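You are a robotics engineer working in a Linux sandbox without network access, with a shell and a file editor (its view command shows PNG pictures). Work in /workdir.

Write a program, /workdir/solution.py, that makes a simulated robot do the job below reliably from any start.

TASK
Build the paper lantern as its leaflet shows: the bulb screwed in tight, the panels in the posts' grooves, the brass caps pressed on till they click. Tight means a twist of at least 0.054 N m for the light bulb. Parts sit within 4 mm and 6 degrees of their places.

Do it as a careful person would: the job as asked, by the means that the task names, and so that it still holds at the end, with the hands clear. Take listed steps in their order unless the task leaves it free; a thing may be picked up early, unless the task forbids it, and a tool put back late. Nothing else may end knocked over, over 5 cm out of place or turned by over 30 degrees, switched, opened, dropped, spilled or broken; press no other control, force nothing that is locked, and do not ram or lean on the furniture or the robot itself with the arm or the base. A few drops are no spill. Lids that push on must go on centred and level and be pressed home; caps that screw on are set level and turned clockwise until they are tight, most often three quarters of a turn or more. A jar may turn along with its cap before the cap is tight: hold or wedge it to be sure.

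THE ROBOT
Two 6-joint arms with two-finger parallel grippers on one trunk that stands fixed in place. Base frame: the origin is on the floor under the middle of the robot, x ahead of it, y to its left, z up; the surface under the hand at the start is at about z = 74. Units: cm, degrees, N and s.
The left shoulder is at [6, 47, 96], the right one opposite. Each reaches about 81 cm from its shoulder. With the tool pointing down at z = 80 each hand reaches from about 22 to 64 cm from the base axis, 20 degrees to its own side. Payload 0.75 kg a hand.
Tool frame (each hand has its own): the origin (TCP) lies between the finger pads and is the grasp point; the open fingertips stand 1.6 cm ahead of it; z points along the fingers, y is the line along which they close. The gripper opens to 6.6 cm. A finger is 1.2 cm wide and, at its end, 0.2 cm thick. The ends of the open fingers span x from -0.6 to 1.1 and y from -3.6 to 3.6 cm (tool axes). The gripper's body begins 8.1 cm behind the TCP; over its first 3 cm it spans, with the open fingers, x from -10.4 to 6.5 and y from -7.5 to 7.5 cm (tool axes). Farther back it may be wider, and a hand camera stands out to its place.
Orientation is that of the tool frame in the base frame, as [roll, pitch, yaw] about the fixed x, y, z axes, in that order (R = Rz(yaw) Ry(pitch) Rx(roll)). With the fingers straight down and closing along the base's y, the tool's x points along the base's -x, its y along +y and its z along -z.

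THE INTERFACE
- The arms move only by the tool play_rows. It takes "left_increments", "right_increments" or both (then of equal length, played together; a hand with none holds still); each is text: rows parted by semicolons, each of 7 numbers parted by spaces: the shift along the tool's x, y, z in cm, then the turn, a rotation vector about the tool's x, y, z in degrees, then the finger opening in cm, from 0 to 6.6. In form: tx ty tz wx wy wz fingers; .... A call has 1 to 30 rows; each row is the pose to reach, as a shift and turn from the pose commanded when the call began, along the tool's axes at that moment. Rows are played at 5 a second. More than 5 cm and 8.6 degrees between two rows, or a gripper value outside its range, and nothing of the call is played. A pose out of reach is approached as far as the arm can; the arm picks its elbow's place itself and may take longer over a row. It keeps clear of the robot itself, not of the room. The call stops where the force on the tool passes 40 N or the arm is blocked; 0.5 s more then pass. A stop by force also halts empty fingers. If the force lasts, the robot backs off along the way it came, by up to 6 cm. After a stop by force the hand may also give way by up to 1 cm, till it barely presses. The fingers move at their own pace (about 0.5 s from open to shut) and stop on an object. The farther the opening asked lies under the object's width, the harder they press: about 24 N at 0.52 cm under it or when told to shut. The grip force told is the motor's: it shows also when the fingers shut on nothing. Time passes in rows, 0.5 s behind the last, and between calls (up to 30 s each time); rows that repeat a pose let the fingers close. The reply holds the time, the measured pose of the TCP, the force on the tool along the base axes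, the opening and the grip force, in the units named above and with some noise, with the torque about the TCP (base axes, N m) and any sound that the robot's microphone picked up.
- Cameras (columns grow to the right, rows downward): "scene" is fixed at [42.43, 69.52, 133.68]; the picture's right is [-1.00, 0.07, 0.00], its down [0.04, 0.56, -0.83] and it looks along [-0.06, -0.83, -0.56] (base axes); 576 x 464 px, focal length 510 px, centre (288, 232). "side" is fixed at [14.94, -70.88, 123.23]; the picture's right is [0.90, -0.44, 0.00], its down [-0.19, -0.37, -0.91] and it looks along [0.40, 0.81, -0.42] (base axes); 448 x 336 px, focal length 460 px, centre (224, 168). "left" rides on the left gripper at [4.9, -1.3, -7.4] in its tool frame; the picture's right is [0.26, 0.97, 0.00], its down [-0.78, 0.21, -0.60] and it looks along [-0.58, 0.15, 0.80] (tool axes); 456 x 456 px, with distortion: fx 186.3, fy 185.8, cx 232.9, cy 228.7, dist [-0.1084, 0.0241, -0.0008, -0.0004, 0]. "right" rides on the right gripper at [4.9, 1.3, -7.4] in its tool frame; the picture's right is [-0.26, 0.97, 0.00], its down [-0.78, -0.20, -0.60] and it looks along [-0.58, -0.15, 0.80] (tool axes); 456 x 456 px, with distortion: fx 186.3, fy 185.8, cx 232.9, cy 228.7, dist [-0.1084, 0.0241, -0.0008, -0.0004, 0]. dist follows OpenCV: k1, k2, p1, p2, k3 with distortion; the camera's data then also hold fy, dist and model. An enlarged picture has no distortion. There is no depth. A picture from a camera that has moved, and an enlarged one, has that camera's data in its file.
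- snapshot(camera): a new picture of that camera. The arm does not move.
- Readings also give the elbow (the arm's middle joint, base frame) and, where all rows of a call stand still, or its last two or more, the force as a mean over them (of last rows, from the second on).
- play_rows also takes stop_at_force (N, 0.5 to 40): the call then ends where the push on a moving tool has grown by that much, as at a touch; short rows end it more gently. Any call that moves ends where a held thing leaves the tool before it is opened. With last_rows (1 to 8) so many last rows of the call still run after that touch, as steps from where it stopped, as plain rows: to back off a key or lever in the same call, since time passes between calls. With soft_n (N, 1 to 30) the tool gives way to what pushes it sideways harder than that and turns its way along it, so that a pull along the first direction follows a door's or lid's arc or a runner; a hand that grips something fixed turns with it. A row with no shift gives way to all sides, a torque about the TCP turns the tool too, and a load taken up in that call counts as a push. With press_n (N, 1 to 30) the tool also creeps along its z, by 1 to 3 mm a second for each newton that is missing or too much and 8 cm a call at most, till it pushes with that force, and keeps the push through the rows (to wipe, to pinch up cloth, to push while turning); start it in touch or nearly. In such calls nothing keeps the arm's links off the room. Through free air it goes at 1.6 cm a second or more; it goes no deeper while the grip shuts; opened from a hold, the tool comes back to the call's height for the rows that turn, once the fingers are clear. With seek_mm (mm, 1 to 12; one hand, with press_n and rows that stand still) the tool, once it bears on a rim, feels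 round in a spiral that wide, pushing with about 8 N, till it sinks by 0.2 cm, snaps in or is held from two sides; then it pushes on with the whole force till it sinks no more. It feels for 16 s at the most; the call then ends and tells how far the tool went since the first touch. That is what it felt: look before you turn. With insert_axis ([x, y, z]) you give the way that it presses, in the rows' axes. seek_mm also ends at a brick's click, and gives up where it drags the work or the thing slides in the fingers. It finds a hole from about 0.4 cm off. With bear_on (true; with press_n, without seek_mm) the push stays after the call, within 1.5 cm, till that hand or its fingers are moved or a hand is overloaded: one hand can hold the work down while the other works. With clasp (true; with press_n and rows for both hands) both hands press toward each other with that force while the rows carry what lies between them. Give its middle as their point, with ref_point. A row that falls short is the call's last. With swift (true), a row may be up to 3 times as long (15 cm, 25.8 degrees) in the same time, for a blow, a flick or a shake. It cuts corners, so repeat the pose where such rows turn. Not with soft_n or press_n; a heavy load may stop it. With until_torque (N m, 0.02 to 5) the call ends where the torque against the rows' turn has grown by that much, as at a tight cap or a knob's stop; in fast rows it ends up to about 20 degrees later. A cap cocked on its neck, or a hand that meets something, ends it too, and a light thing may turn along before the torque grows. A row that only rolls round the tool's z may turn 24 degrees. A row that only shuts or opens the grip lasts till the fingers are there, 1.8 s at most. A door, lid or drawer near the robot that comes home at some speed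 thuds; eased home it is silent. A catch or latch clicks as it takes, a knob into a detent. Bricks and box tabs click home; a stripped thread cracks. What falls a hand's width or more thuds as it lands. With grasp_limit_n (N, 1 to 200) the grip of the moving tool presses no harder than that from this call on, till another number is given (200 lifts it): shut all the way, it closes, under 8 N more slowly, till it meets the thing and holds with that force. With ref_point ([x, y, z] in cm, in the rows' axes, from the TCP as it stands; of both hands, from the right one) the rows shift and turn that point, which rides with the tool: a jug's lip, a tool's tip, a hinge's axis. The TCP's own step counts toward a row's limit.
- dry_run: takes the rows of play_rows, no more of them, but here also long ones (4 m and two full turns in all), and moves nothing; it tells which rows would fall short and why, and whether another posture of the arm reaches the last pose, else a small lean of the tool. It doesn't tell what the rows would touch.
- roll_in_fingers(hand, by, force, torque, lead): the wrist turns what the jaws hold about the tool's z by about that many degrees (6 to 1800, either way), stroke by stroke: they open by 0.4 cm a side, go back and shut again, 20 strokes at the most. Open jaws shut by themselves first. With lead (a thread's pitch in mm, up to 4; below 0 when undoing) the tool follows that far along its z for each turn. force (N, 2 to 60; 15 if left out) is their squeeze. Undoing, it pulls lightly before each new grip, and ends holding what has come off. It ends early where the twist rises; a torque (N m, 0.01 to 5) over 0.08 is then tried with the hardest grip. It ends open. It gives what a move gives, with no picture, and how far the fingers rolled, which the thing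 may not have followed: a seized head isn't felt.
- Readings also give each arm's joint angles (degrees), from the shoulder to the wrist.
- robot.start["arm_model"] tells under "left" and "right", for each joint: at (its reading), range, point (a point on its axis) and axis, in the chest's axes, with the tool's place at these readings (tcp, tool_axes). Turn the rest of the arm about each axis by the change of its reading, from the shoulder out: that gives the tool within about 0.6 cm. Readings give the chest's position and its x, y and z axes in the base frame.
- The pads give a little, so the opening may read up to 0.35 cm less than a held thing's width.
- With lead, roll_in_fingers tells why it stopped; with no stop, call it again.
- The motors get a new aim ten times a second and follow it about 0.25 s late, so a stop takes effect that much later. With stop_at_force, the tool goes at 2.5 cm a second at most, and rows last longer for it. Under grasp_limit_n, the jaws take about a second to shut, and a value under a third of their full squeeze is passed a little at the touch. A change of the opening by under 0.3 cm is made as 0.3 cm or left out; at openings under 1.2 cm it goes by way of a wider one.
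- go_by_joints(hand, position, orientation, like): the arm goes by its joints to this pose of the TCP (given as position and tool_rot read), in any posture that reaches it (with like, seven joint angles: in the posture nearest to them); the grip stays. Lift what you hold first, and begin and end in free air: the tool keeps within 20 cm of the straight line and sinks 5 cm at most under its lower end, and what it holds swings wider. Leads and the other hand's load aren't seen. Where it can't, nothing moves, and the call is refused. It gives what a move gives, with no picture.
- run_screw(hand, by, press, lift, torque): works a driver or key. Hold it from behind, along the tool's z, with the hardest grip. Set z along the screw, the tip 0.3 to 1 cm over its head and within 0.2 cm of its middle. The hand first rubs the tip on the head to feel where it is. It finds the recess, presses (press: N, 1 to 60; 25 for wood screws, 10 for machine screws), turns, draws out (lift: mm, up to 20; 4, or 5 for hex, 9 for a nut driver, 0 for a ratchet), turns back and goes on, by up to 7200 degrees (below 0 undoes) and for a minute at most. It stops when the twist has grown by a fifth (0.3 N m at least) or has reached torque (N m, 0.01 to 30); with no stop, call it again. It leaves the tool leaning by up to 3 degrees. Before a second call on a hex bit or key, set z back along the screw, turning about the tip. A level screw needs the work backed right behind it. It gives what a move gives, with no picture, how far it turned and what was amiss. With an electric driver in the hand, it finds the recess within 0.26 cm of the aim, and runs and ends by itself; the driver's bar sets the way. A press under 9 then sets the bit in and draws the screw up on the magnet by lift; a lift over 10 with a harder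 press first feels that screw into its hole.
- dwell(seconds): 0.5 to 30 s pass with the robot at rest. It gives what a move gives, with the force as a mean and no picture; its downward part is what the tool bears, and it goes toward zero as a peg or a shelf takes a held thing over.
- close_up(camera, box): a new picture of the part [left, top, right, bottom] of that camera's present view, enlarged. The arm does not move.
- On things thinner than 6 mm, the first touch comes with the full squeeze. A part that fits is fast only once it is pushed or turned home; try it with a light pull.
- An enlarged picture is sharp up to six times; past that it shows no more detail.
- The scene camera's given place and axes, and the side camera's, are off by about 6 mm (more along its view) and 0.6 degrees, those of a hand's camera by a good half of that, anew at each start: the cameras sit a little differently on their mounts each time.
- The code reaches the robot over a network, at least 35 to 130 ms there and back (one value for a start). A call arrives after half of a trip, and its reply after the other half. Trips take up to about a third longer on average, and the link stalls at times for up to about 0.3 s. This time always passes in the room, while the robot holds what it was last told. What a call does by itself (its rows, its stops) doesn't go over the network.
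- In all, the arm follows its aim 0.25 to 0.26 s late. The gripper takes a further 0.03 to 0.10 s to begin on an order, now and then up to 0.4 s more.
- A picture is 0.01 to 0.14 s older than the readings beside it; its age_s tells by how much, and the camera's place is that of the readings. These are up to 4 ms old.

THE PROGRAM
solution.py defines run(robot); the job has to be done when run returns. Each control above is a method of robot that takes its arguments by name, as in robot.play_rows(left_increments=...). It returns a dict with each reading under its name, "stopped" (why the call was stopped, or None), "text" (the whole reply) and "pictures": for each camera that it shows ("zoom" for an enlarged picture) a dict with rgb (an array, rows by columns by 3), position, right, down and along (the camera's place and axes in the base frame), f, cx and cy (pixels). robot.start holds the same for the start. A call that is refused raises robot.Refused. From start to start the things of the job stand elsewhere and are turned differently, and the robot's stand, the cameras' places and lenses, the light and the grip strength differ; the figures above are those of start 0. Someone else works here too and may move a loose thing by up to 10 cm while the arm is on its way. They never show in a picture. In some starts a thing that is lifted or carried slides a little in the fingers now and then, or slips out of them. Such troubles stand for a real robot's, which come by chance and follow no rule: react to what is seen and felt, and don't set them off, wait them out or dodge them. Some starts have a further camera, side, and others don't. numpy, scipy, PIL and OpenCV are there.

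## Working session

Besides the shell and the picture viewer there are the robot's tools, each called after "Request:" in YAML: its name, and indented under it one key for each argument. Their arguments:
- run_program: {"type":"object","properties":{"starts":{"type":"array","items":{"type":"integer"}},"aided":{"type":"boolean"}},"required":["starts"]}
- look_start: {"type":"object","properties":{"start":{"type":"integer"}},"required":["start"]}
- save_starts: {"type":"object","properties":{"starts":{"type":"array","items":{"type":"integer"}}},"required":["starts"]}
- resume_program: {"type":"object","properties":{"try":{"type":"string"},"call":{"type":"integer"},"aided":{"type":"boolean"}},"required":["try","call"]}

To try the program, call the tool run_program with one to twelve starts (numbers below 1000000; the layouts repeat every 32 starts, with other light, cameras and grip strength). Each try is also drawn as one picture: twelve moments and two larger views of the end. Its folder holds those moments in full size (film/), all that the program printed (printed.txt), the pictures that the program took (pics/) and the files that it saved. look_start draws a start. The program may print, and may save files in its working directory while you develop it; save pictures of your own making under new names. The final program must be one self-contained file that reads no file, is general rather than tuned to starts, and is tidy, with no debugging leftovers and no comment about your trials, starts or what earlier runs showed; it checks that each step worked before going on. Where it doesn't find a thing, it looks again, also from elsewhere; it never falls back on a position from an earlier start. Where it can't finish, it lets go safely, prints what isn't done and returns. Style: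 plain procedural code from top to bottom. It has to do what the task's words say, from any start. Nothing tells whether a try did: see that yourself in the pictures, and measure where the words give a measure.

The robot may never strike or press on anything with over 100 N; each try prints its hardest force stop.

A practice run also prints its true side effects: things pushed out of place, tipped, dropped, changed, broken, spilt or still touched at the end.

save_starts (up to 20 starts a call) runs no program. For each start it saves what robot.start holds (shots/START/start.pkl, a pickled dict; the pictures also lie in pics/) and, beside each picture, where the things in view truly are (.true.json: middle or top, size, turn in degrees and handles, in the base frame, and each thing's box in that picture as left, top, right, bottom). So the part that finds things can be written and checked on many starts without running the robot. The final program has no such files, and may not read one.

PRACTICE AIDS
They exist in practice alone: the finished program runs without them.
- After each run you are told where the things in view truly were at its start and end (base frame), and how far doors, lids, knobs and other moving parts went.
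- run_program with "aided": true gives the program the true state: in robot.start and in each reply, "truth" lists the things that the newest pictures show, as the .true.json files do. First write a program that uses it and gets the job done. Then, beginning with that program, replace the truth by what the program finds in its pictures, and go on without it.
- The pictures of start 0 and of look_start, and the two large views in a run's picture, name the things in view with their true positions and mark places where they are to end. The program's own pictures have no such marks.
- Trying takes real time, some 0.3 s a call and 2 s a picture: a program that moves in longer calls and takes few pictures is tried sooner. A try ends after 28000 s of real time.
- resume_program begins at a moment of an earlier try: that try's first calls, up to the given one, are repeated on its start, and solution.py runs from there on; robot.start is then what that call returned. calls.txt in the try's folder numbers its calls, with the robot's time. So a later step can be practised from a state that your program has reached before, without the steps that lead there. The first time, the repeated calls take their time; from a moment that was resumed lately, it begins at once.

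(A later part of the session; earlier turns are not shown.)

```bash
cd /workdir && sed -n '/^def set_post/,/^def set_cap/p' src/j_steps.py
```

```text
def set_post(cell, name, corner):
    """Dips a corner of the post's foot into the hole, draws it into the hole's corner and rights the post there."""
    hand, _ = fetch(cell, name, seat(cell, GOALS["post"][corner]))
    bring_over(cell, hand, seat(cell, post_place(corner)), 5)
    for attempt in range(8):
        hole = seat(cell, post_place(corner))
        side = tipping_sides(cell, hand, hole)[attempt % 2]
        go_straight(cell, hand, tool_for(cell, hand, tipped_post(hole, side, 0.3, 3)), hold=1)
        line_up(cell, hand, "base", [(0, 0, 0)], 0.06)
        hole = seat(cell, post_place(corner))
        draw = hole[:3, :2] @ unit(side)
        hover(cell, hand, tipped_post(hole, side, 0.3, 2.5))
        ease_in(cell, hand, (tipped_post(hole, side, 0.25, 1.85), -0.8 * Z),
                (tipped_post(hole, side, 0, 1.6), 0.8 * draw - 1.2 * Z))
        ease_in(cell, hand, (shift(0, 0, 1.5) @ hole, 0.4 * draw - 1.5 * Z))
        if depth_at(cell, name, hole) > -1.65:
            ease_in(cell, hand, (shift(0, 0, 0.8) @ hole, -1.5 * Z))
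        if depth_at(cell, name, hole) > -1.2:
            ease_in(cell, hand, (hole, -3 * Z))
            line_up(cell, hand, "base", [(0, 0, 0)], 0.15)
            if abs(depth_at(cell, name, seat(cell, post_place(corner)))) < 0.4:
                let_go(cell, hand, post_place(corner), doubt((0.03, 0.03, 0.1), (0.7, 0.7, 1)), "base")
                return
        ease_in(cell, hand, (shift(0, 0, 3) @ hole, 0 * Z))
    raise RuntimeError(f"{name} does not go into its hole")


# ---------------------------------------------------------------- the panels
# The grooves are hardly wider than a panel, but a post rocks in its hole and rights itself. So an
# edge of the panel tips a post over a little and slides along it, till the groove falls onto the edge.

PANEL_FEET = [(PANEL_HALF, 0, 0), (-PANEL_HALF, 0, 0)]
SWING = 11 * DEG


def rocking_posts(cell, corners):
    """The posts at these corners; they may have rocked since they were last seen."""
    posts = [cell["fitted"]["post", corner % 4] for corner in corners]
    for post in posts:
        loosen(cell, post, doubt((0.02, 0.02, 0), (0.8, 0.8, 1)))
    return posts


def in_grooves(cell, hand, side):
    """Whether both posts stand as close to the held panel as they can only with its edges in their grooves."""
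    posts = rocking_posts(cell, (side, side + 1))
    line_up(cell, hand, "base", PANEL_FEET, 0.06, posts)
    feet = apply(pose_of(cell, cell["arms"][hand]["holds"]), PANEL_FEET)
    return all(np.abs(apply(inverse(pose_of(cell, post)), feet)[:, :2]).max(1).min() < 0.74 for post in posts)


def slide_panel(cell, hand, side, flip, end, ways, pace):
    ease_in(cell, hand, *[(seat(cell, panel_place(side, flip, *way, end)), 0 * Z) for way in ways], pace=pace)


def latch_panel(cell, hand, side, flip, end, sweep):
    """Brings one edge into its groove from the side, swings the other in and lets the second post fall onto it."""
    low, slot = GROOVE_TOP - 1.2, (cell, hand, side, flip, end)
    bring_over(cell, hand, seat(cell, panel_place(side, flip, -0.6, 0, OVER_PINS, SWING, end)), 0.7)
    line_up(cell, hand, "base", PANEL_FEET, 0.08, rocking_posts(cell, (side, side + 1)))
    hover(cell, hand, seat(cell, panel_place(side, flip, -0.6, 0, GROOVE_TOP + 0.8, SWING, end)))
    slide_panel(*slot, [(-0.6, 0, low, SWING)], 0.8)
    slide_panel(*slot, [(0.1, across, low, SWING) for across in (0, sweep, -sweep, 0)], 0.25)
    slide_panel(*slot, [(0.6, 0, low, SWING), (0.6, 0, low, 0)], 0.5)
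    for height in (low, low - 1):
        slide_panel(*slot, [(0, across, height, 0) for across in (0, sweep, -sweep, 0)], 0.25)
        if in_grooves(cell, hand, side):
            return True
    return False


def lower_panel(cell, hand, goal):
    """Slides the panel down its grooves. Tells whether nothing held it up."""
    for height in (8, 4, 0):
        place = seat(cell, shift(0, 0, max(BASE_TOP + height - goal[2, 3], 0)) @ goal)
        ease_in(cell, hand, (place, -Z * (height == 0)), pace=1.0)
        if depth_at(cell, cell["arms"][hand]["holds"], place) < -0.7:
            return False
    return True


def set_panel(cell, name, side):
    hand, k = fetch(cell, name, seat(cell, GOALS["panel"][side]))
    flip = k % 2
    ends = sorted((1, -1), key=lambda end: -joint_room(posture(shoulder(cell, hand), tool_for(
        cell, hand, seat(cell, panel_place(side, flip, -0.6, 0, OVER_PINS, SWING, end))))))
    for attempt in range(6):
        end, sweep = ends[attempt // 2 % 2], 0.4 + 0.1 * (attempt % 2)
        if latch_panel(cell, hand, side, flip, end, sweep) and lower_panel(cell, hand, GOALS["panel"][side][k]):
            let_go(cell, hand, panel_place(side, flip), doubt((0.1, 0.05, 0.3), (0.7, 0.3, 0.3)), "base")
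            return
        slide_panel(cell, hand, side, flip, end, [(0, 0, OVER_PINS + 0.7, 0)], 1.0)
    raise RuntimeError(f"{name} does not go into its grooves")


# ---------------------------------------------------------------- the top frame

FRAME_HOLES = np.c_[PITCH * CORNERS, np.zeros(4)]


def over_pins(cell, place, posts):
    """The place, shifted and turned to where the posts' pins really are."""
    tips = apply(inverse(place), [apply(pose_of(cell, post), (0, 0, POST_TIP)) for post in posts])[:, :2]
    holes = PITCH * np.sign(tips)
    twist = (holes[:, 0] * tips[:, 1] - holes[:, 1] * tips[:, 0]).sum() / (holes ** 2).sum()
    return place @ flat_pose(*tips.mean(0), twist, 0)


def set_top_frame(cell, name, _):
    hand, k = fetch(cell, name, seat(cell, GOALS["frame"][0]))
    goal = GOALS["frame"][0][k]
    bring_over(cell, hand, seat(cell, goal))
    for _ in range(6):
        posts = rocking_posts(cell, range(4))
        line_up(cell, hand, "base", FRAME_HOLES, 0.07, posts)
        place = over_pins(cell, seat(cell, goal), posts)
        hover(cell, hand, shift(0, 0, 2.7) @ place, 0.12, 4)
        ease_in(cell, hand, (shift(0, 0, 1.2) @ place, 0 * Z), pace=0.4)
        if depth_at(cell, name, place) > -1.7:
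            ease_in(cell, hand, (place, -2 * Z), pace=0.5)
            line_up(cell, hand, "base", FRAME_HOLES, 0.15)
            if np.abs(apply(inverse(seat(cell, goal)) @ pose_of(cell, name), FRAME_HOLES)[:, 2]).max() < 0.7:
                let_go(cell, hand, goal, doubt((0.2, 0.2, 0.1), (0.5, 0.5, 1.5)), "base")
                return
        ease_in(cell, hand, (shift(0, 0, 4) @ place, 0 * Z))
    raise RuntimeError("the frame does not go onto the pins")


# ---------------------------------------------------------------- the caps

def on_frame(cell, goal):
    """A cap's goal, shifted to the hole of the frame where that really is."""
    place = seat(cell, goal)
    holes = apply(pose_of(cell, "frame"), FRAME_HOLES + PLATE * Z)
    place[:3, 3] = holes[np.argmin(np.linalg.norm(holes - place[:3, 3], axis=1))]
    return place


def let_sway(cell):
    loosen(cell, "frame", doubt((0.15, 0.15, 0.01), (0.1, 0.1, 0.7)))


def set_cap(cell, name, corner):
```

```bash
cd /workdir && ls && wc -l src/* && cat build.py
```

```text
__pycache__
build.py
dev
devutil.py
lg
mockall
mont.py
pics
runs
shots
solution.py
src
start0
sub.py
vw
   179 src/a_geometry.py
   162 src/b_shapes.py
   231 src/c_edges.py
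   183 src/d_estimate.py
   245 src/e_motion.py
   209 src/f_looking.py
   409 src/g_finding.py
   169 src/h_grips.py
   202 src/i_handling.py
   318 src/j_steps.py
   217 src/k_site.py
   130 src/l_job.py
  2654 total
"""build.py            -> final solution.py
build.py dev/x.py ..  -> development build with the harness and these scripts appended"""
import sys,glob
text=''.join(open(f).read() for f in sorted(glob.glob('/workdir/src/*.py')))
if len(sys.argv)>1:
    text+='\n'+''.join(open(f).read()+'\n' for f in ['/workdir/dev/tools.py','/workdir/dev/harness.py']+sys.argv[1:])
compile(text,'solution.py','exec');open('/workdir/solution.py','w').write(text);print(len(text.splitlines()),'lines')
```

```bash
cd /workdir && cat src/i_* src/j_*
```

```text
# ---------------------------------------------------------------- taking, carrying and letting go

WEIGHT = {"frame": 1.0, "base": 6.5}
RELAY_COST = 3.5
TABLE_EDGE = -8.0
RESTS = {"cap": np.r_[turn_z(all_round(12)) @ LYING["cap"], turn_z(all_round(12))],
         "bulb": turn_z(all_round(12)) @ LYING["bulb"], "frame": turn_z(all_round(12))}


def go_to(cell, hand, tool, **options):
    """Brings the tool to a pose through free air, with the other arm out of the way."""
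    q = posture(shoulder(cell, hand), tool)
    make_room(cell, hand, [q])
    insist(travel(cell, hand, q, **options) or (
        travel(cell, OTHER[hand], PARKED[OTHER[hand]]) and travel(cell, hand, q, **options)), "no free way")


def widest_opening(cell, hand, name, tool, width):
    """An opening that leaves the fingers as much room outside as inside."""
    spares = np.arange(SPARE, 2.3, 0.2)
    free = clearance(cell, hand, np.array([tool] * len(spares)), width + spares, room(cell, [name]))
    return min(6.6, width + spares[np.argmax(np.minimum(free + 0.1, spares / 2) + 0.05 * spares)])


def reach_for(cell, hand, name, grip, width):
    """Looks at a part once more from close by and puts the open fingers round it."""
    planned = pose_of(cell, name) @ grip
    go_to(cell, hand, planned @ shift(0, 0, -BACK), opening=widest_opening(cell, hand, name, planned, width), hold=1)
    seen = sharpen(cell, name, hand, [grip[:3, 3]], 0.12, [name], rounds=3)[name]
    if seen == 0 or (not seen and cell["parents"][name] is None):
        lose(cell, name)
    insist(seen, f"{name} is not where it was")
    tool = pose_of(cell, name) @ grip
    insist(np.linalg.norm(tool[:3, 3] - planned[:3, 3]) < 1.5, f"{name} has moved")
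    make_room(cell, hand, [posture(shoulder(cell, hand), tool)])
    settle(cell, hand, tool @ shift(0, 0, -2.8), 0.25)
    settle(cell, hand, tool, 0.2, tries=2)


def take_hold(cell, hand, name, grip):
    holding, arm = GRIPS[kind_of(name)], cell["arms"][hand]
    taken, held, width = (holding[key][grip] for key in ("taken", "held", "width"))
    cell["tried"] = cell["tried"][-3:] + [(hand, pose_of(cell, name) @ taken)]
    reach_for(cell, hand, name, taken, width)
    tool = pose_of(cell, name) @ taken
    set_fingers(cell, hand, 0, grasp_limit_n=holding["squeeze"])
    miss = to_twist(inverse(pose_of(cell, hand)) @ tool) * (1, 0, 1, 0, 1, 0)
    cell["rested"][name] = cell["poses"][name], cell["parents"][name]
    set_frame(cell, name, from_twist(miss) @ inverse(held), doubt(0.01, 0.1), hand)
    loosen(cell, name, slide_doubt(cell, name, 0.15, 2))
    if kind_of(name) in LYING:
        askew = max(abs(held[2, 1]), abs(taken[2, 1] - held[2, 1]))
        loosen(cell, name, doubt(0.03, (2, 2, 4 + 30 * askew * (askew < 0.7)), held))
    arm.update(holds=name, lift=WEIGHT.get(name, 0))


def pick_up(cell, hand, name, grip):
    take_hold(cell, hand, name, grip)
    go_straight(cell, hand, shift(0, 0, LIFT) @ pose_of(cell, hand), 1.2, hold=1)
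    line_up(cell, hand, None, shape_of(name)["boxes"][0], 0.25)
    cell["tried"] = []


def let_go(cell, hand, pose, covariance, parent=None):
    """Opens the fingers and draws back. The part is taken to be at this pose."""
    arm = cell["arms"][hand]
    name, tool = arm["holds"], pose_of(cell, hand)
    arm.update(holds=None, lift=0)
    del cell["rested"][name]
    set_frame(cell, name, pose, covariance, parent)
    set_fingers(cell, hand, widest_opening(cell, hand, name, tool, arm["width"] + 0.2))
    go_straight(cell, hand, tool @ shift(0, 0, -BACK))


def tool_for(cell, hand, place):
    """The tool's pose that brings the held part to a place."""
    return place @ inverse(cell["poses"][cell["arms"][hand]["holds"]])


def bring_over(cell, hand, place, rise=LIFT):
    go_to(cell, hand, tool_for(cell, hand, shift(0, 0, rise) @ place), hold=1)
    make_room(cell, hand, [posture(shoulder(cell, hand), tool_for(cell, hand, place))])


def hover(cell, hand, place, tolerance=0.2, tries=3):
    """Brings the held part to a place in free air."""
    settle(cell, hand, tool_for(cell, hand, place), tolerance, cell["poses"][cell["arms"][hand]["holds"]][:3, 3], tries)


def ease_in(cell, hand, *steps, pace=0.8):
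    """Goes on through places of the held part, each with the force that it exerts if it is held up there."""
    return push(cell, hand, [(tool_for(cell, hand, place), force) for place, force in steps], pace)


def line_up(cell, hand, onto, points, tolerance, others=()):
    """Looks at the held part, and at what it goes onto, till some points of it are known well against that.

    Where the cameras at hand do not suffice, the other hand comes to look. A part that may lie anywhere on
    the table can be put down unseen.
    """
    name = cell["arms"][hand]["holds"]
    loosen(cell, name, slide_doubt(cell, name, 0.15, 3))
    if onto:
        loosen(cell, "base", doubt((0.1, 0.1, 0), (0, 0, 0.7)))
    names = [onto] * bool(onto) + list(others) + [name]
    seen = sharpen(cell, name, onto, points, tolerance, names)
    if not seen[name]:
        loosen(cell, name, slide_doubt(cell, name, 0.5, 20))
    if not seen[name] or seen.get(onto) == 0 or point_doubt(cell, onto, name, points) > 2 * tolerance:
        working = grown(arm_at(cell, hand, joints(cell, hand)), 5)
        again = sharpen(cell, name, onto, points, tolerance, names, OTHER[hand], working, 3)
        if onto == "base" and seen[onto] == again[onto] == 0:
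            lose(cell, onto)
        insist(onto not in cell["lost"], "the base has moved")
        insist(seen[name] or again[name] or (not onto and kind_of(name) in RESTS), f"{name} is not seen in the hand")


def on_table(cell):
    return [name for name in parts(cell, "base", *RESTS) if cell["parents"][name] is None]


def put_down(cell, hand, place):
    name = cell["arms"][hand]["holds"]
    check_places(cell, [other for other in on_table(cell) if np.linalg.norm((pose_of(cell, other) - place)[:2, 3])
                        < 11 + sum(np.abs(shape_of(part)["boxes"][..., :2]).max() for part in (name, other))])
    others = box_list(loose_bodies(cell))
    insist(gaps([(place[None], shape_of(name)["boxes"])], others)[0] > 0, f"the place for {name} is taken")
    bring_over(cell, hand, place)
    line_up(cell, hand, None, [(0, 0, 0)], 0.2)
    hover(cell, hand, shift(0, 0, 1.2) @ place, 0.3)
    ease_in(cell, hand, (place, -(1 + cell["arms"][hand]["lift"]) * Z))
    let_go(cell, hand, place, resting_doubt(name, place, 0.4, 6))
    sharpen(cell, name, hand, [(0, 0, 0)], 0.15, [name], rounds=2)


def table_spots(cell, step):
    """Points of the table before the leaflets that things may be put on."""
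    return apply(pose_of(cell, "racks"), grid_points(np.arange(-5, 27, step), np.arange(-39, 9, step), [0]))


def resting_places(cell, name, margin, count):
    """Some poses at which a part may be put down, a margin away from everything else."""
    places = (shift(*table_spots(cell, 1.5).T)[:, None] @ RESTS[kind_of(name)]).reshape(-1, 4, 4)
    places = cell["random"].permutation(places)[:5 * count]
    fixed = box_list(cell["scenery"] + loose_bodies(cell, [name]) + cell["reserved"])
    return places[gaps([(places, shape_of(name)["boxes"])], fixed, margin + 0.1) > margin][:count]


def onward_ease(cell, name, places, goals, before):
    """How easily a part could get from each of the places to a goal, at once or by way of one more place."""
    kind, results = kind_of(name), []
    cell = dict(cell, parents={**cell["parents"], name: None})
    for hand in HANDS:
        at_goal = ease(cell, hand, name, goals, "held", -GRIPS[kind]["cost"], RISE[kind], 3000).max(0)
        for grips in (at_goal, -GRIPS[kind]["cost"] - 4 * RELAY_COST):
            results.append(ease(cell, hand, name, places, "taken", before[:, None] + grips).max(1))
    return np.max(results, 0)


def best_relay(cell, name, goals, later):
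    """The best move to a place on the table, from where the part can be brought to a goal in a later cell."""
    best, taking = (-np.inf, None, None, None), [ease_of_taking(cell, hand, name) for hand in HANDS]
    for margin, count in ((4, 300), (2.5, 500), (1.5, 800), (1, 1200)):
        enough = best[0] > np.max(taking) - 3 * RELAY_COST or np.max(taking) == -np.inf
        places = [] if enough else resting_places(cell, name, margin, count)
        if len(places):
            putting = np.array([ease(cell, hand, name, places, "held", before, most=3000) for hand, before in zip(HANDS, taking)])
            scores = onward_ease(later, name, places, goals, putting.max((0, 2))) - RELAY_COST
            k = np.argmax(scores)
            hand, grip = np.unravel_index(np.argmax(putting[:, k]), putting[:, k].shape)
            best = max(best, (scores[k], HANDS[hand], grip, places[k]), key=lambda move: move[0])
    return best


def fetch(cell, name, goals):
    """Takes a part so that it can be brought to one of the goals, if need be by way of a place on the table.

    Gives the hand that has it and the goal's index.
    """
    kind = kind_of(name)
    for _ in range(10):
        locate_lost(cell)
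        holder = holder_of(cell, name)
        score, hand, grip, goal = best_move(cell, name, goals, drop_costs(goals), RISE[kind])
        relay = best_relay(cell, name, goals, cell) if score < -1.5 * RELAY_COST and kind in RESTS else (-np.inf,)
        if holder and relay[0] > score:
            put_down(cell, holder, relay[3])
        elif holder and score > -np.inf:
            return holder, goal
        elif holder:
            tools = tool_for(cell, holder, goals)
            free = np.minimum(clearance(cell, holder, tools, cell["arms"][holder]["width"], room(cell)),
                              10 * joint_room(posture(shoulder(cell, holder), tools)))
            insist(free.max() > -0.2, f"{name} is held so that it cannot be put anywhere")
            return holder, np.argmax(free)
        else:
            score, hand, grip = max((score, hand, grip), relay[:3], key=lambda move: move[0])
            insist(score > -np.inf, f"{name} is out of reach")
            pick_up(cell, hand, name, grip)
    raise RuntimeError(f"{name} cannot be brought to its place")


# ---------------------------------------------------------------- the bulb

def depth_at(cell, name, place):
    """How far the origin of a part lies below a place."""
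    return -(inverse(place) @ pose_of(cell, name))[2, 3]


def set_bulb(cell, name, _):
    hand, k = fetch(cell, name, seat(cell, GOALS["bulb"][0]))
    goal = GOALS["bulb"][0][k]
    bring_over(cell, hand, seat(cell, goal), 4)
    for _ in range(5):
        line_up(cell, hand, "base", [(0, 0, 0)], 0.08)
        hover(cell, hand, shift(0, 0, 1.4) @ seat(cell, goal), 0.15)
        ease_in(cell, hand, (seat(cell, goal), -2 * Z))
        line_up(cell, hand, "base", [(0, 0, 0)], 0.15)
        offset = (inverse(seat(cell, goal)) @ pose_of(cell, name))[:3, 3]
        if offset[2] < 0.45 and np.hypot(*offset[:2]) < 0.45:
            let_go(cell, hand, goal, doubt(0.1, 4), "base")
            return
        ease_in(cell, hand, (shift(0, 0, 3) @ seat(cell, goal), 0 * Z))
    raise RuntimeError("the bulb does not go into its socket")


def free_stroke(cell, hand, place):
    """The longest turn of the wrist, upright over a place, that has room: its angle and the tool's pose at its start."""
    rolls = np.arange(-150, 151, 10) * DEG
    qs = posture(shoulder(cell, hand), place @ tool_turn(0, 0)) + np.zeros((len(rolls), 1))
    qs[:, 5] = rolls
    tools = forward(shoulder(cell, hand), qs)
    free = (joint_room(qs) > 0) & (clearance(cell, hand, shift(0, 0, -1.2) @ tools, 5.4, room(cell, ["bulb"])) > 0.8)
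    length, _, first = max((np.argmin(np.r_[free[k:k + 19], False]), -abs(k - 6), k) for k in range(len(rolls)))
    return (length - 1) * 10 * DEG, tools[first]


def roll_wrist(cell, hand, angle, hold=0):
    """Turns the last joint alone. Gives the robot's reply."""
    angles = np.r_[np.linspace(0, angle, int(abs(angle) / (15 * DEG)) + 2)[1:], [angle] * hold]
    return play(cell, hand, cell["arms"][hand]["aim"] + np.outer(angles, np.eye(6)[5]))


def turn_bulb(cell, hand, stroke):
    """One stroke, in short steps where the thread may end. Tells whether the bulb held against the fingers.

    The hand bears down while it turns; otherwise the thread would lift the base and turn it along.
    """
    arm = cell["arms"][hand]
    arm.update(goal=joints(cell, hand), trim=np.zeros(6))
    push(cell, hand, [(pose_of(cell, hand), -3 * Z)])
    first, width, felt = arm["aim"][5], arm["width"], 0
    step = (cell["poses"]["bulb"][2, 3] - BULB_TIGHT - 0.15) / BULB_LEAD * 2 * np.pi
    while felt < 2 and first + stroke - arm["aim"][5] > 2 * DEG:
        step = min(max(step, 20 * DEG) if not felt else 6 * DEG, first + stroke - arm["aim"][5])
        reply = roll_wrist(cell, hand, step, hold=1)
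        slipped = bool(reply["stopped"]) or arm["width"] < width - 0.35
        felt, step = 2 * slipped + (felt + 1) * (reply[hand + "_ft_torque"][2] > 0.11), 0
    eased = arm["aim"] + give(cell, hand, link_poses(shoulder(cell, hand), joints(cell, hand)), 4 * Z)
    play(cell, hand, eased[None])
    set_fingers(cell, hand, 5.4)
    roll_wrist(cell, hand, first - arm["aim"][5])
    return felt >= 2


def screw_bulb(cell):
    """Turns the bulb stroke by stroke, till it is down on its socket and the wrist feels it hold."""
    locate_lost(cell)
    over = shift(*apply(pose_of(cell, "bulb"), (0, 0, 5.6)))
    hand = max(HANDS, key=lambda hand: free_stroke(cell, hand, over)[0] + joint_room(
        posture(shoulder(cell, hand), over @ tool_turn(0, 0)) * (1, 1, 1, 1, 1, 0)))
    stroke, tool = free_stroke(cell, hand, over)
    insist(stroke > 0, "there is no room to turn the bulb")
    reach_for(cell, hand, "bulb", inverse(pose_of(cell, "bulb")) @ tool, 3.6)
    holds, idle = 0, 0
    for _ in range(int(14 * np.pi / stroke)):
        tool[:3, 3] = apply(pose_of(cell, "bulb"), (0, 0, 5.4))
        miss = pose_of(cell, hand)[:3, 3] - tool[:3, 3]
        if np.hypot(*miss[:2]) > 0.2 or abs(miss[2]) > 0.5:
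            settle(cell, hand, tool, 0.2, tries=2)
        set_fingers(cell, hand, 0, grasp_limit_n=min(12 + 2 * idle, 16))
        insist(cell["arms"][hand]["width"] > 2.5, "the bulb is not between the fingers")
        holds = (holds + 1) * turn_bulb(cell, hand, stroke)
        loosen(cell, "base", doubt((0.1, 0.1, 0), (0, 0, 3)))
        loosen(cell, "bulb", doubt((0.02, 0.02, 0.2), (1.5, 1.5, 0)))
        seen = sharpen(cell, "bulb", "base", [(0, 0, 7)], 0.06, ["base", "bulb"])
        if seen["base"] == 0 and not find_turned(cell):
            lose(cell, "base")
        insist(seen["bulb"] and not cell["lost"], "the bulb is not seen on the base")
        above = cell["poses"]["bulb"][2, 3] - BULB_TIGHT
        idle += above < 0.1
        if holds and above < 0.14 * holds:
            go_straight(cell, hand, shift(0, 0, BACK) @ pose_of(cell, hand))
            return
    raise RuntimeError("the bulb does not get tight")


# ---------------------------------------------------------------- the posts

def tipped_post(hole, side, inset, height):
    """A post that leans toward one corner of its hole, its lowest point inset from that corner and at a height."""
    lowest = np.r_[0.8 * side, 0]
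    lean = from_twist(np.r_[0, 0, 0, 8 * DEG * unit(np.cross(Z, lowest))])
    return hole @ shift(*(0.8 - inset) * side, height) @ lean @ shift(*-lowest)


def tipping_sides(cell, hand, hole):
    """The two corners of a hole that lie toward the hand, the one that leaves the arm more room first."""
    toward = CORNERS[np.argsort(CORNERS @ (inverse(hole) @ tool_for(cell, hand, hole))[:2, 2])[:2]]
    tools = tool_for(cell, hand, np.array([tipped_post(hole, side, 0.3, 1.6) for side in toward]))
    free = clearance(cell, hand, tools, 1.6, room(cell)) + np.minimum(joint_room(posture(shoulder(cell, hand), tools)), 0.1) * 10
    return toward[np.argsort(-free)[[0, int(free.min() > 0.5)]]]


def set_post(cell, name, corner):
    """Dips a corner of the post's foot into the hole, draws it into the hole's corner and rights the post there."""
    hand, _ = fetch(cell, name, seat(cell, GOALS["post"][corner]))
    bring_over(cell, hand, seat(cell, post_place(corner)), 5)
    for attempt in range(8):
        hole = seat(cell, post_place(corner))
        side = tipping_sides(cell, hand, hole)[attempt % 2]
        go_straight(cell, hand, tool_for(cell, hand, tipped_post(hole, side, 0.3, 3)), hold=1)
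        line_up(cell, hand, "base", [(0, 0, 0)], 0.06)
        hole = seat(cell, post_place(corner))
        draw = hole[:3, :2] @ unit(side)
        hover(cell, hand, tipped_post(hole, side, 0.3, 2.5))
        ease_in(cell, hand, (tipped_post(hole, side, 0.25, 1.85), -0.8 * Z),
                (tipped_post(hole, side, 0, 1.6), 0.8 * draw - 1.2 * Z))
        ease_in(cell, hand, (shift(0, 0, 1.5) @ hole, 0.4 * draw - 1.5 * Z))
        if depth_at(cell, name, hole) > -1.65:
            ease_in(cell, hand, (shift(0, 0, 0.8) @ hole, -1.5 * Z))
        if depth_at(cell, name, hole) > -1.2:
            ease_in(cell, hand, (hole, -3 * Z))
            line_up(cell, hand, "base", [(0, 0, 0)], 0.15)
            if abs(depth_at(cell, name, seat(cell, post_place(corner)))) < 0.4:
                let_go(cell, hand, post_place(corner), doubt((0.03, 0.03, 0.1), (0.7, 0.7, 1)), "base")
                return
        ease_in(cell, hand, (shift(0, 0, 3) @ hole, 0 * Z))
    raise RuntimeError(f"{name} does not go into its hole")


# ---------------------------------------------------------------- the panels
# The grooves are hardly wider than a panel, but a post rocks in its hole and rights itself. So an
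# edge of the panel tips a post over a little and slides along it, till the groove falls onto the edge.

PANEL_FEET = [(PANEL_HALF, 0, 0), (-PANEL_HALF, 0, 0)]
SWING = 11 * DEG


def rocking_posts(cell, corners):
    """The posts at these corners; they may have rocked since they were last seen."""
    posts = [cell["fitted"]["post", corner % 4] for corner in corners]
    for post in posts:
        loosen(cell, post, doubt((0.02, 0.02, 0), (0.8, 0.8, 1)))
    return posts


def in_grooves(cell, hand, side):
    """Whether both posts stand as close to the held panel as they can only with its edges in their grooves."""
    posts = rocking_posts(cell, (side, side + 1))
    line_up(cell, hand, "base", PANEL_FEET, 0.06, posts)
    feet = apply(pose_of(cell, cell["arms"][hand]["holds"]), PANEL_FEET)
    return all(np.abs(apply(inverse(pose_of(cell, post)), feet)[:, :2]).max(1).min() < 0.74 for post in posts)


def slide_panel(cell, hand, side, flip, end, ways, pace):
    ease_in(cell, hand, *[(seat(cell, panel_place(side, flip, *way, end)), 0 * Z) for way in ways], pace=pace)


def latch_panel(cell, hand, side, flip, end, sweep):
    """Brings one edge into its groove from the side, swings the other in and lets the second post fall onto it."""
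    low, slot = GROOVE_TOP - 1.2, (cell, hand, side, flip, end)
    bring_over(cell, hand, seat(cell, panel_place(side, flip, -0.6, 0, OVER_PINS, SWING, end)), 0.7)
    line_up(cell, hand, "base", PANEL_FEET, 0.08, rocking_posts(cell, (side, side + 1)))
    hover(cell, hand, seat(cell, panel_place(side, flip, -0.6, 0, GROOVE_TOP + 0.8, SWING, end)))
    slide_panel(*slot, [(-0.6, 0, low, SWING)], 0.8)
    slide_panel(*slot, [(0.1, across, low, SWING) for across in (0, sweep, -sweep, 0)], 0.25)
    slide_panel(*slot, [(0.6, 0, low, SWING), (0.6, 0, low, 0)], 0.5)
    for height in (low, low - 1):
        slide_panel(*slot, [(0, across, height, 0) for across in (0, sweep, -sweep, 0)], 0.25)
        if in_grooves(cell, hand, side):
            return True
    return False


def lower_panel(cell, hand, goal):
    """Slides the panel down its grooves. Tells whether nothing held it up."""
    for height in (8, 4, 0):
        place = seat(cell, shift(0, 0, max(BASE_TOP + height - goal[2, 3], 0)) @ goal)
        ease_in(cell, hand, (place, -Z * (height == 0)), pace=1.0)
        if depth_at(cell, cell["arms"][hand]["holds"], place) < -0.7:
            return False
    return True


def set_panel(cell, name, side):
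    hand, k = fetch(cell, name, seat(cell, GOALS["panel"][side]))
    flip = k % 2
    ends = sorted((1, -1), key=lambda end: -joint_room(posture(shoulder(cell, hand), tool_for(
        cell, hand, seat(cell, panel_place(side, flip, -0.6, 0, OVER_PINS, SWING, end))))))
    for attempt in range(6):
        end, sweep = ends[attempt // 2 % 2], 0.4 + 0.1 * (attempt % 2)
        if latch_panel(cell, hand, side, flip, end, sweep) and lower_panel(cell, hand, GOALS["panel"][side][k]):
            let_go(cell, hand, panel_place(side, flip), doubt((0.1, 0.05, 0.3), (0.7, 0.3, 0.3)), "base")
            return
        slide_panel(cell, hand, side, flip, end, [(0, 0, OVER_PINS + 0.7, 0)], 1.0)
    raise RuntimeError(f"{name} does not go into its grooves")


# ---------------------------------------------------------------- the top frame

FRAME_HOLES = np.c_[PITCH * CORNERS, np.zeros(4)]


def over_pins(cell, place, posts):
    """The place, shifted and turned to where the posts' pins really are."""
    tips = apply(inverse(place), [apply(pose_of(cell, post), (0, 0, POST_TIP)) for post in posts])[:, :2]
    holes = PITCH * np.sign(tips)
    twist = (holes[:, 0] * tips[:, 1] - holes[:, 1] * tips[:, 0]).sum() / (holes ** 2).sum()
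    return place @ flat_pose(*tips.mean(0), twist, 0)


def set_top_frame(cell, name, _):
    hand, k = fetch(cell, name, seat(cell, GOALS["frame"][0]))
    goal = GOALS["frame"][0][k]
    bring_over(cell, hand, seat(cell, goal))
    for _ in range(6):
        posts = rocking_posts(cell, range(4))
        line_up(cell, hand, "base", FRAME_HOLES, 0.07, posts)
        place = over_pins(cell, seat(cell, goal), posts)
        hover(cell, hand, shift(0, 0, 2.7) @ place, 0.12, 4)
        ease_in(cell, hand, (shift(0, 0, 1.2) @ place, 0 * Z), pace=0.4)
        if depth_at(cell, name, place) > -1.7:
            ease_in(cell, hand, (place, -2 * Z), pace=0.5)
            line_up(cell, hand, "base", FRAME_HOLES, 0.15)
            if np.abs(apply(inverse(seat(cell, goal)) @ pose_of(cell, name), FRAME_HOLES)[:, 2]).max() < 0.7:
                let_go(cell, hand, goal, doubt((0.2, 0.2, 0.1), (0.5, 0.5, 1.5)), "base")
                return
        ease_in(cell, hand, (shift(0, 0, 4) @ place, 0 * Z))
    raise RuntimeError("the frame does not go onto the pins")


# ---------------------------------------------------------------- the caps

def on_frame(cell, goal):
    """A cap's goal, shifted to the hole of the frame where that really is."""
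    place = seat(cell, goal)
    holes = apply(pose_of(cell, "frame"), FRAME_HOLES + PLATE * Z)
    place[:3, 3] = holes[np.argmin(np.linalg.norm(holes - place[:3, 3], axis=1))]
    return place


def let_sway(cell):
    loosen(cell, "frame", doubt((0.15, 0.15, 0.01), (0.1, 0.1, 0.7)))


def set_cap(cell, name, corner):
    hand, k = fetch(cell, name, seat(cell, GOALS["cap"][corner]))
    goal, cell["snaps"] = GOALS["cap"][corner][k], 0
    bring_over(cell, hand, seat(cell, goal), RISE["cap"])
    for _ in range(6):
        let_sway(cell)
        line_up(cell, hand, "frame", [(0, 0, 0)], 0.06)
        hover(cell, hand, shift(0, 0, 1.6) @ on_frame(cell, goal), 0.12, 4)
        ease_in(cell, hand, (shift(0, 0, 0.5) @ on_frame(cell, goal), -1.5 * Z), pace=0.5)
        let_sway(cell)
        line_up(cell, hand, "frame", [(0, 0, 0)], 0.1)
        offset = pose_of(cell, name)[:3, 3] - on_frame(cell, goal)[:3, 3]
        if offset[2] < 0.6 and np.hypot(*offset[:2]) < 0.5:
            place = inverse(pose_of(cell, "frame")) @ shift(0, 0, 0.2) @ on_frame(cell, goal)
            let_go(cell, hand, place, doubt((0.06, 0.06, 0.15), 2), "frame")
            return
        ease_in(cell, hand, (shift(0, 0, RISE["cap"]) @ on_frame(cell, goal), 0 * Z))
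    raise RuntimeError(f"{name} does not go onto its pin")


def pressing_pose(cell, name):
    """The hand, its pose and its opening with which the fingertips straddle a cap's knob.

    The hand leans only toward one of its fingers, so that the knob cannot slide out from between them.
    """
    azimuth, lean, roll = combinations(all_round(24), np.array([-7, 0, 7]) * DEG, np.arange(-45, 46, 7.5) * DEG)
    knob = apply(pose_of(cell, name), KNOB_HEIGHT * Z)
    spread = np.maximum(np.abs(roll), 22 * DEG) + cell["random"].uniform(0, 7 * DEG)
    tools = shift(*knob) @ tool_turn(azimuth, lean) @ turn_x(roll) @ shift(-TIPS[0], 0, -TIPS[2] - KNOB * np.cos(spread))
    costs, options = (lean / (5 * DEG)) ** 2 + (roll / (20 * DEG)) ** 2 + cell["random"].uniform(0, 0.5, len(roll)), []
    for hand in HANDS:
        qs = posture(shoulder(cell, hand), tools)
        scores = reach_ease(cell, hand, tools, 1.5, 25 * DEG) - costs - joint_travel(cell, hand, qs) / 200
        for k in np.flatnonzero(np.isfinite(scores) & (clearance(cell, hand, tools, 1.6, room(cell, [name])) > 0.5)):
            bending = (torques(link_poses(shoulder(cell, hand), qs[k]), knob, 20 * Z) / STIFFNESS)[3:]
            options.append((scores[k] - np.linalg.norm(bending) / (2 * DEG), hand, k))
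    insist(options, f"{name} is out of reach")
    _, hand, k = max(options)
    return hand, tools[k], 2 * KNOB * np.sin(spread[k])


def press_cap(cell, name):
    """Presses on a cap with the fingertips, harder step by step and without drifting, till it snaps home."""
    if not cell["snaps"]:
        hand, tool, opening = pressing_pose(cell, name)
        grip = inverse(pose_of(cell, name)) @ tool
        let_sway(cell)
        reach_for(cell, hand, name, grip @ shift(0, 0, -1), 0.5)
        set_fingers(cell, hand, opening)
        tool = pose_of(cell, name) @ grip
        push(cell, hand, [(tool, 1.5 * tool[:3, 2])], 0.5)
        rest, against = apply(tool, TIPS), np.zeros(3)
        for force in range(5, 33, 3):
            stopped = push(cell, hand, [(shift(*against) @ tool, -force * Z)], 0.6)["stopped"]
            drift = apply(pose_of(cell, hand), TIPS) - rest
            if cell["snaps"] or stopped or drift[2] < -0.9:
                break
            against = np.clip(against - drift * (0.7, 0.7, 0), -1, 1)
        push(cell, hand, [(tool, 0 * Z)], 1.0)
        go_straight(cell, hand, tool @ shift(0, 0, -3), opening=2.6)
    insist(cell["snaps"], f"{name} has not clicked")
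    cell["poses"][name][2, 3] = PLATE
```

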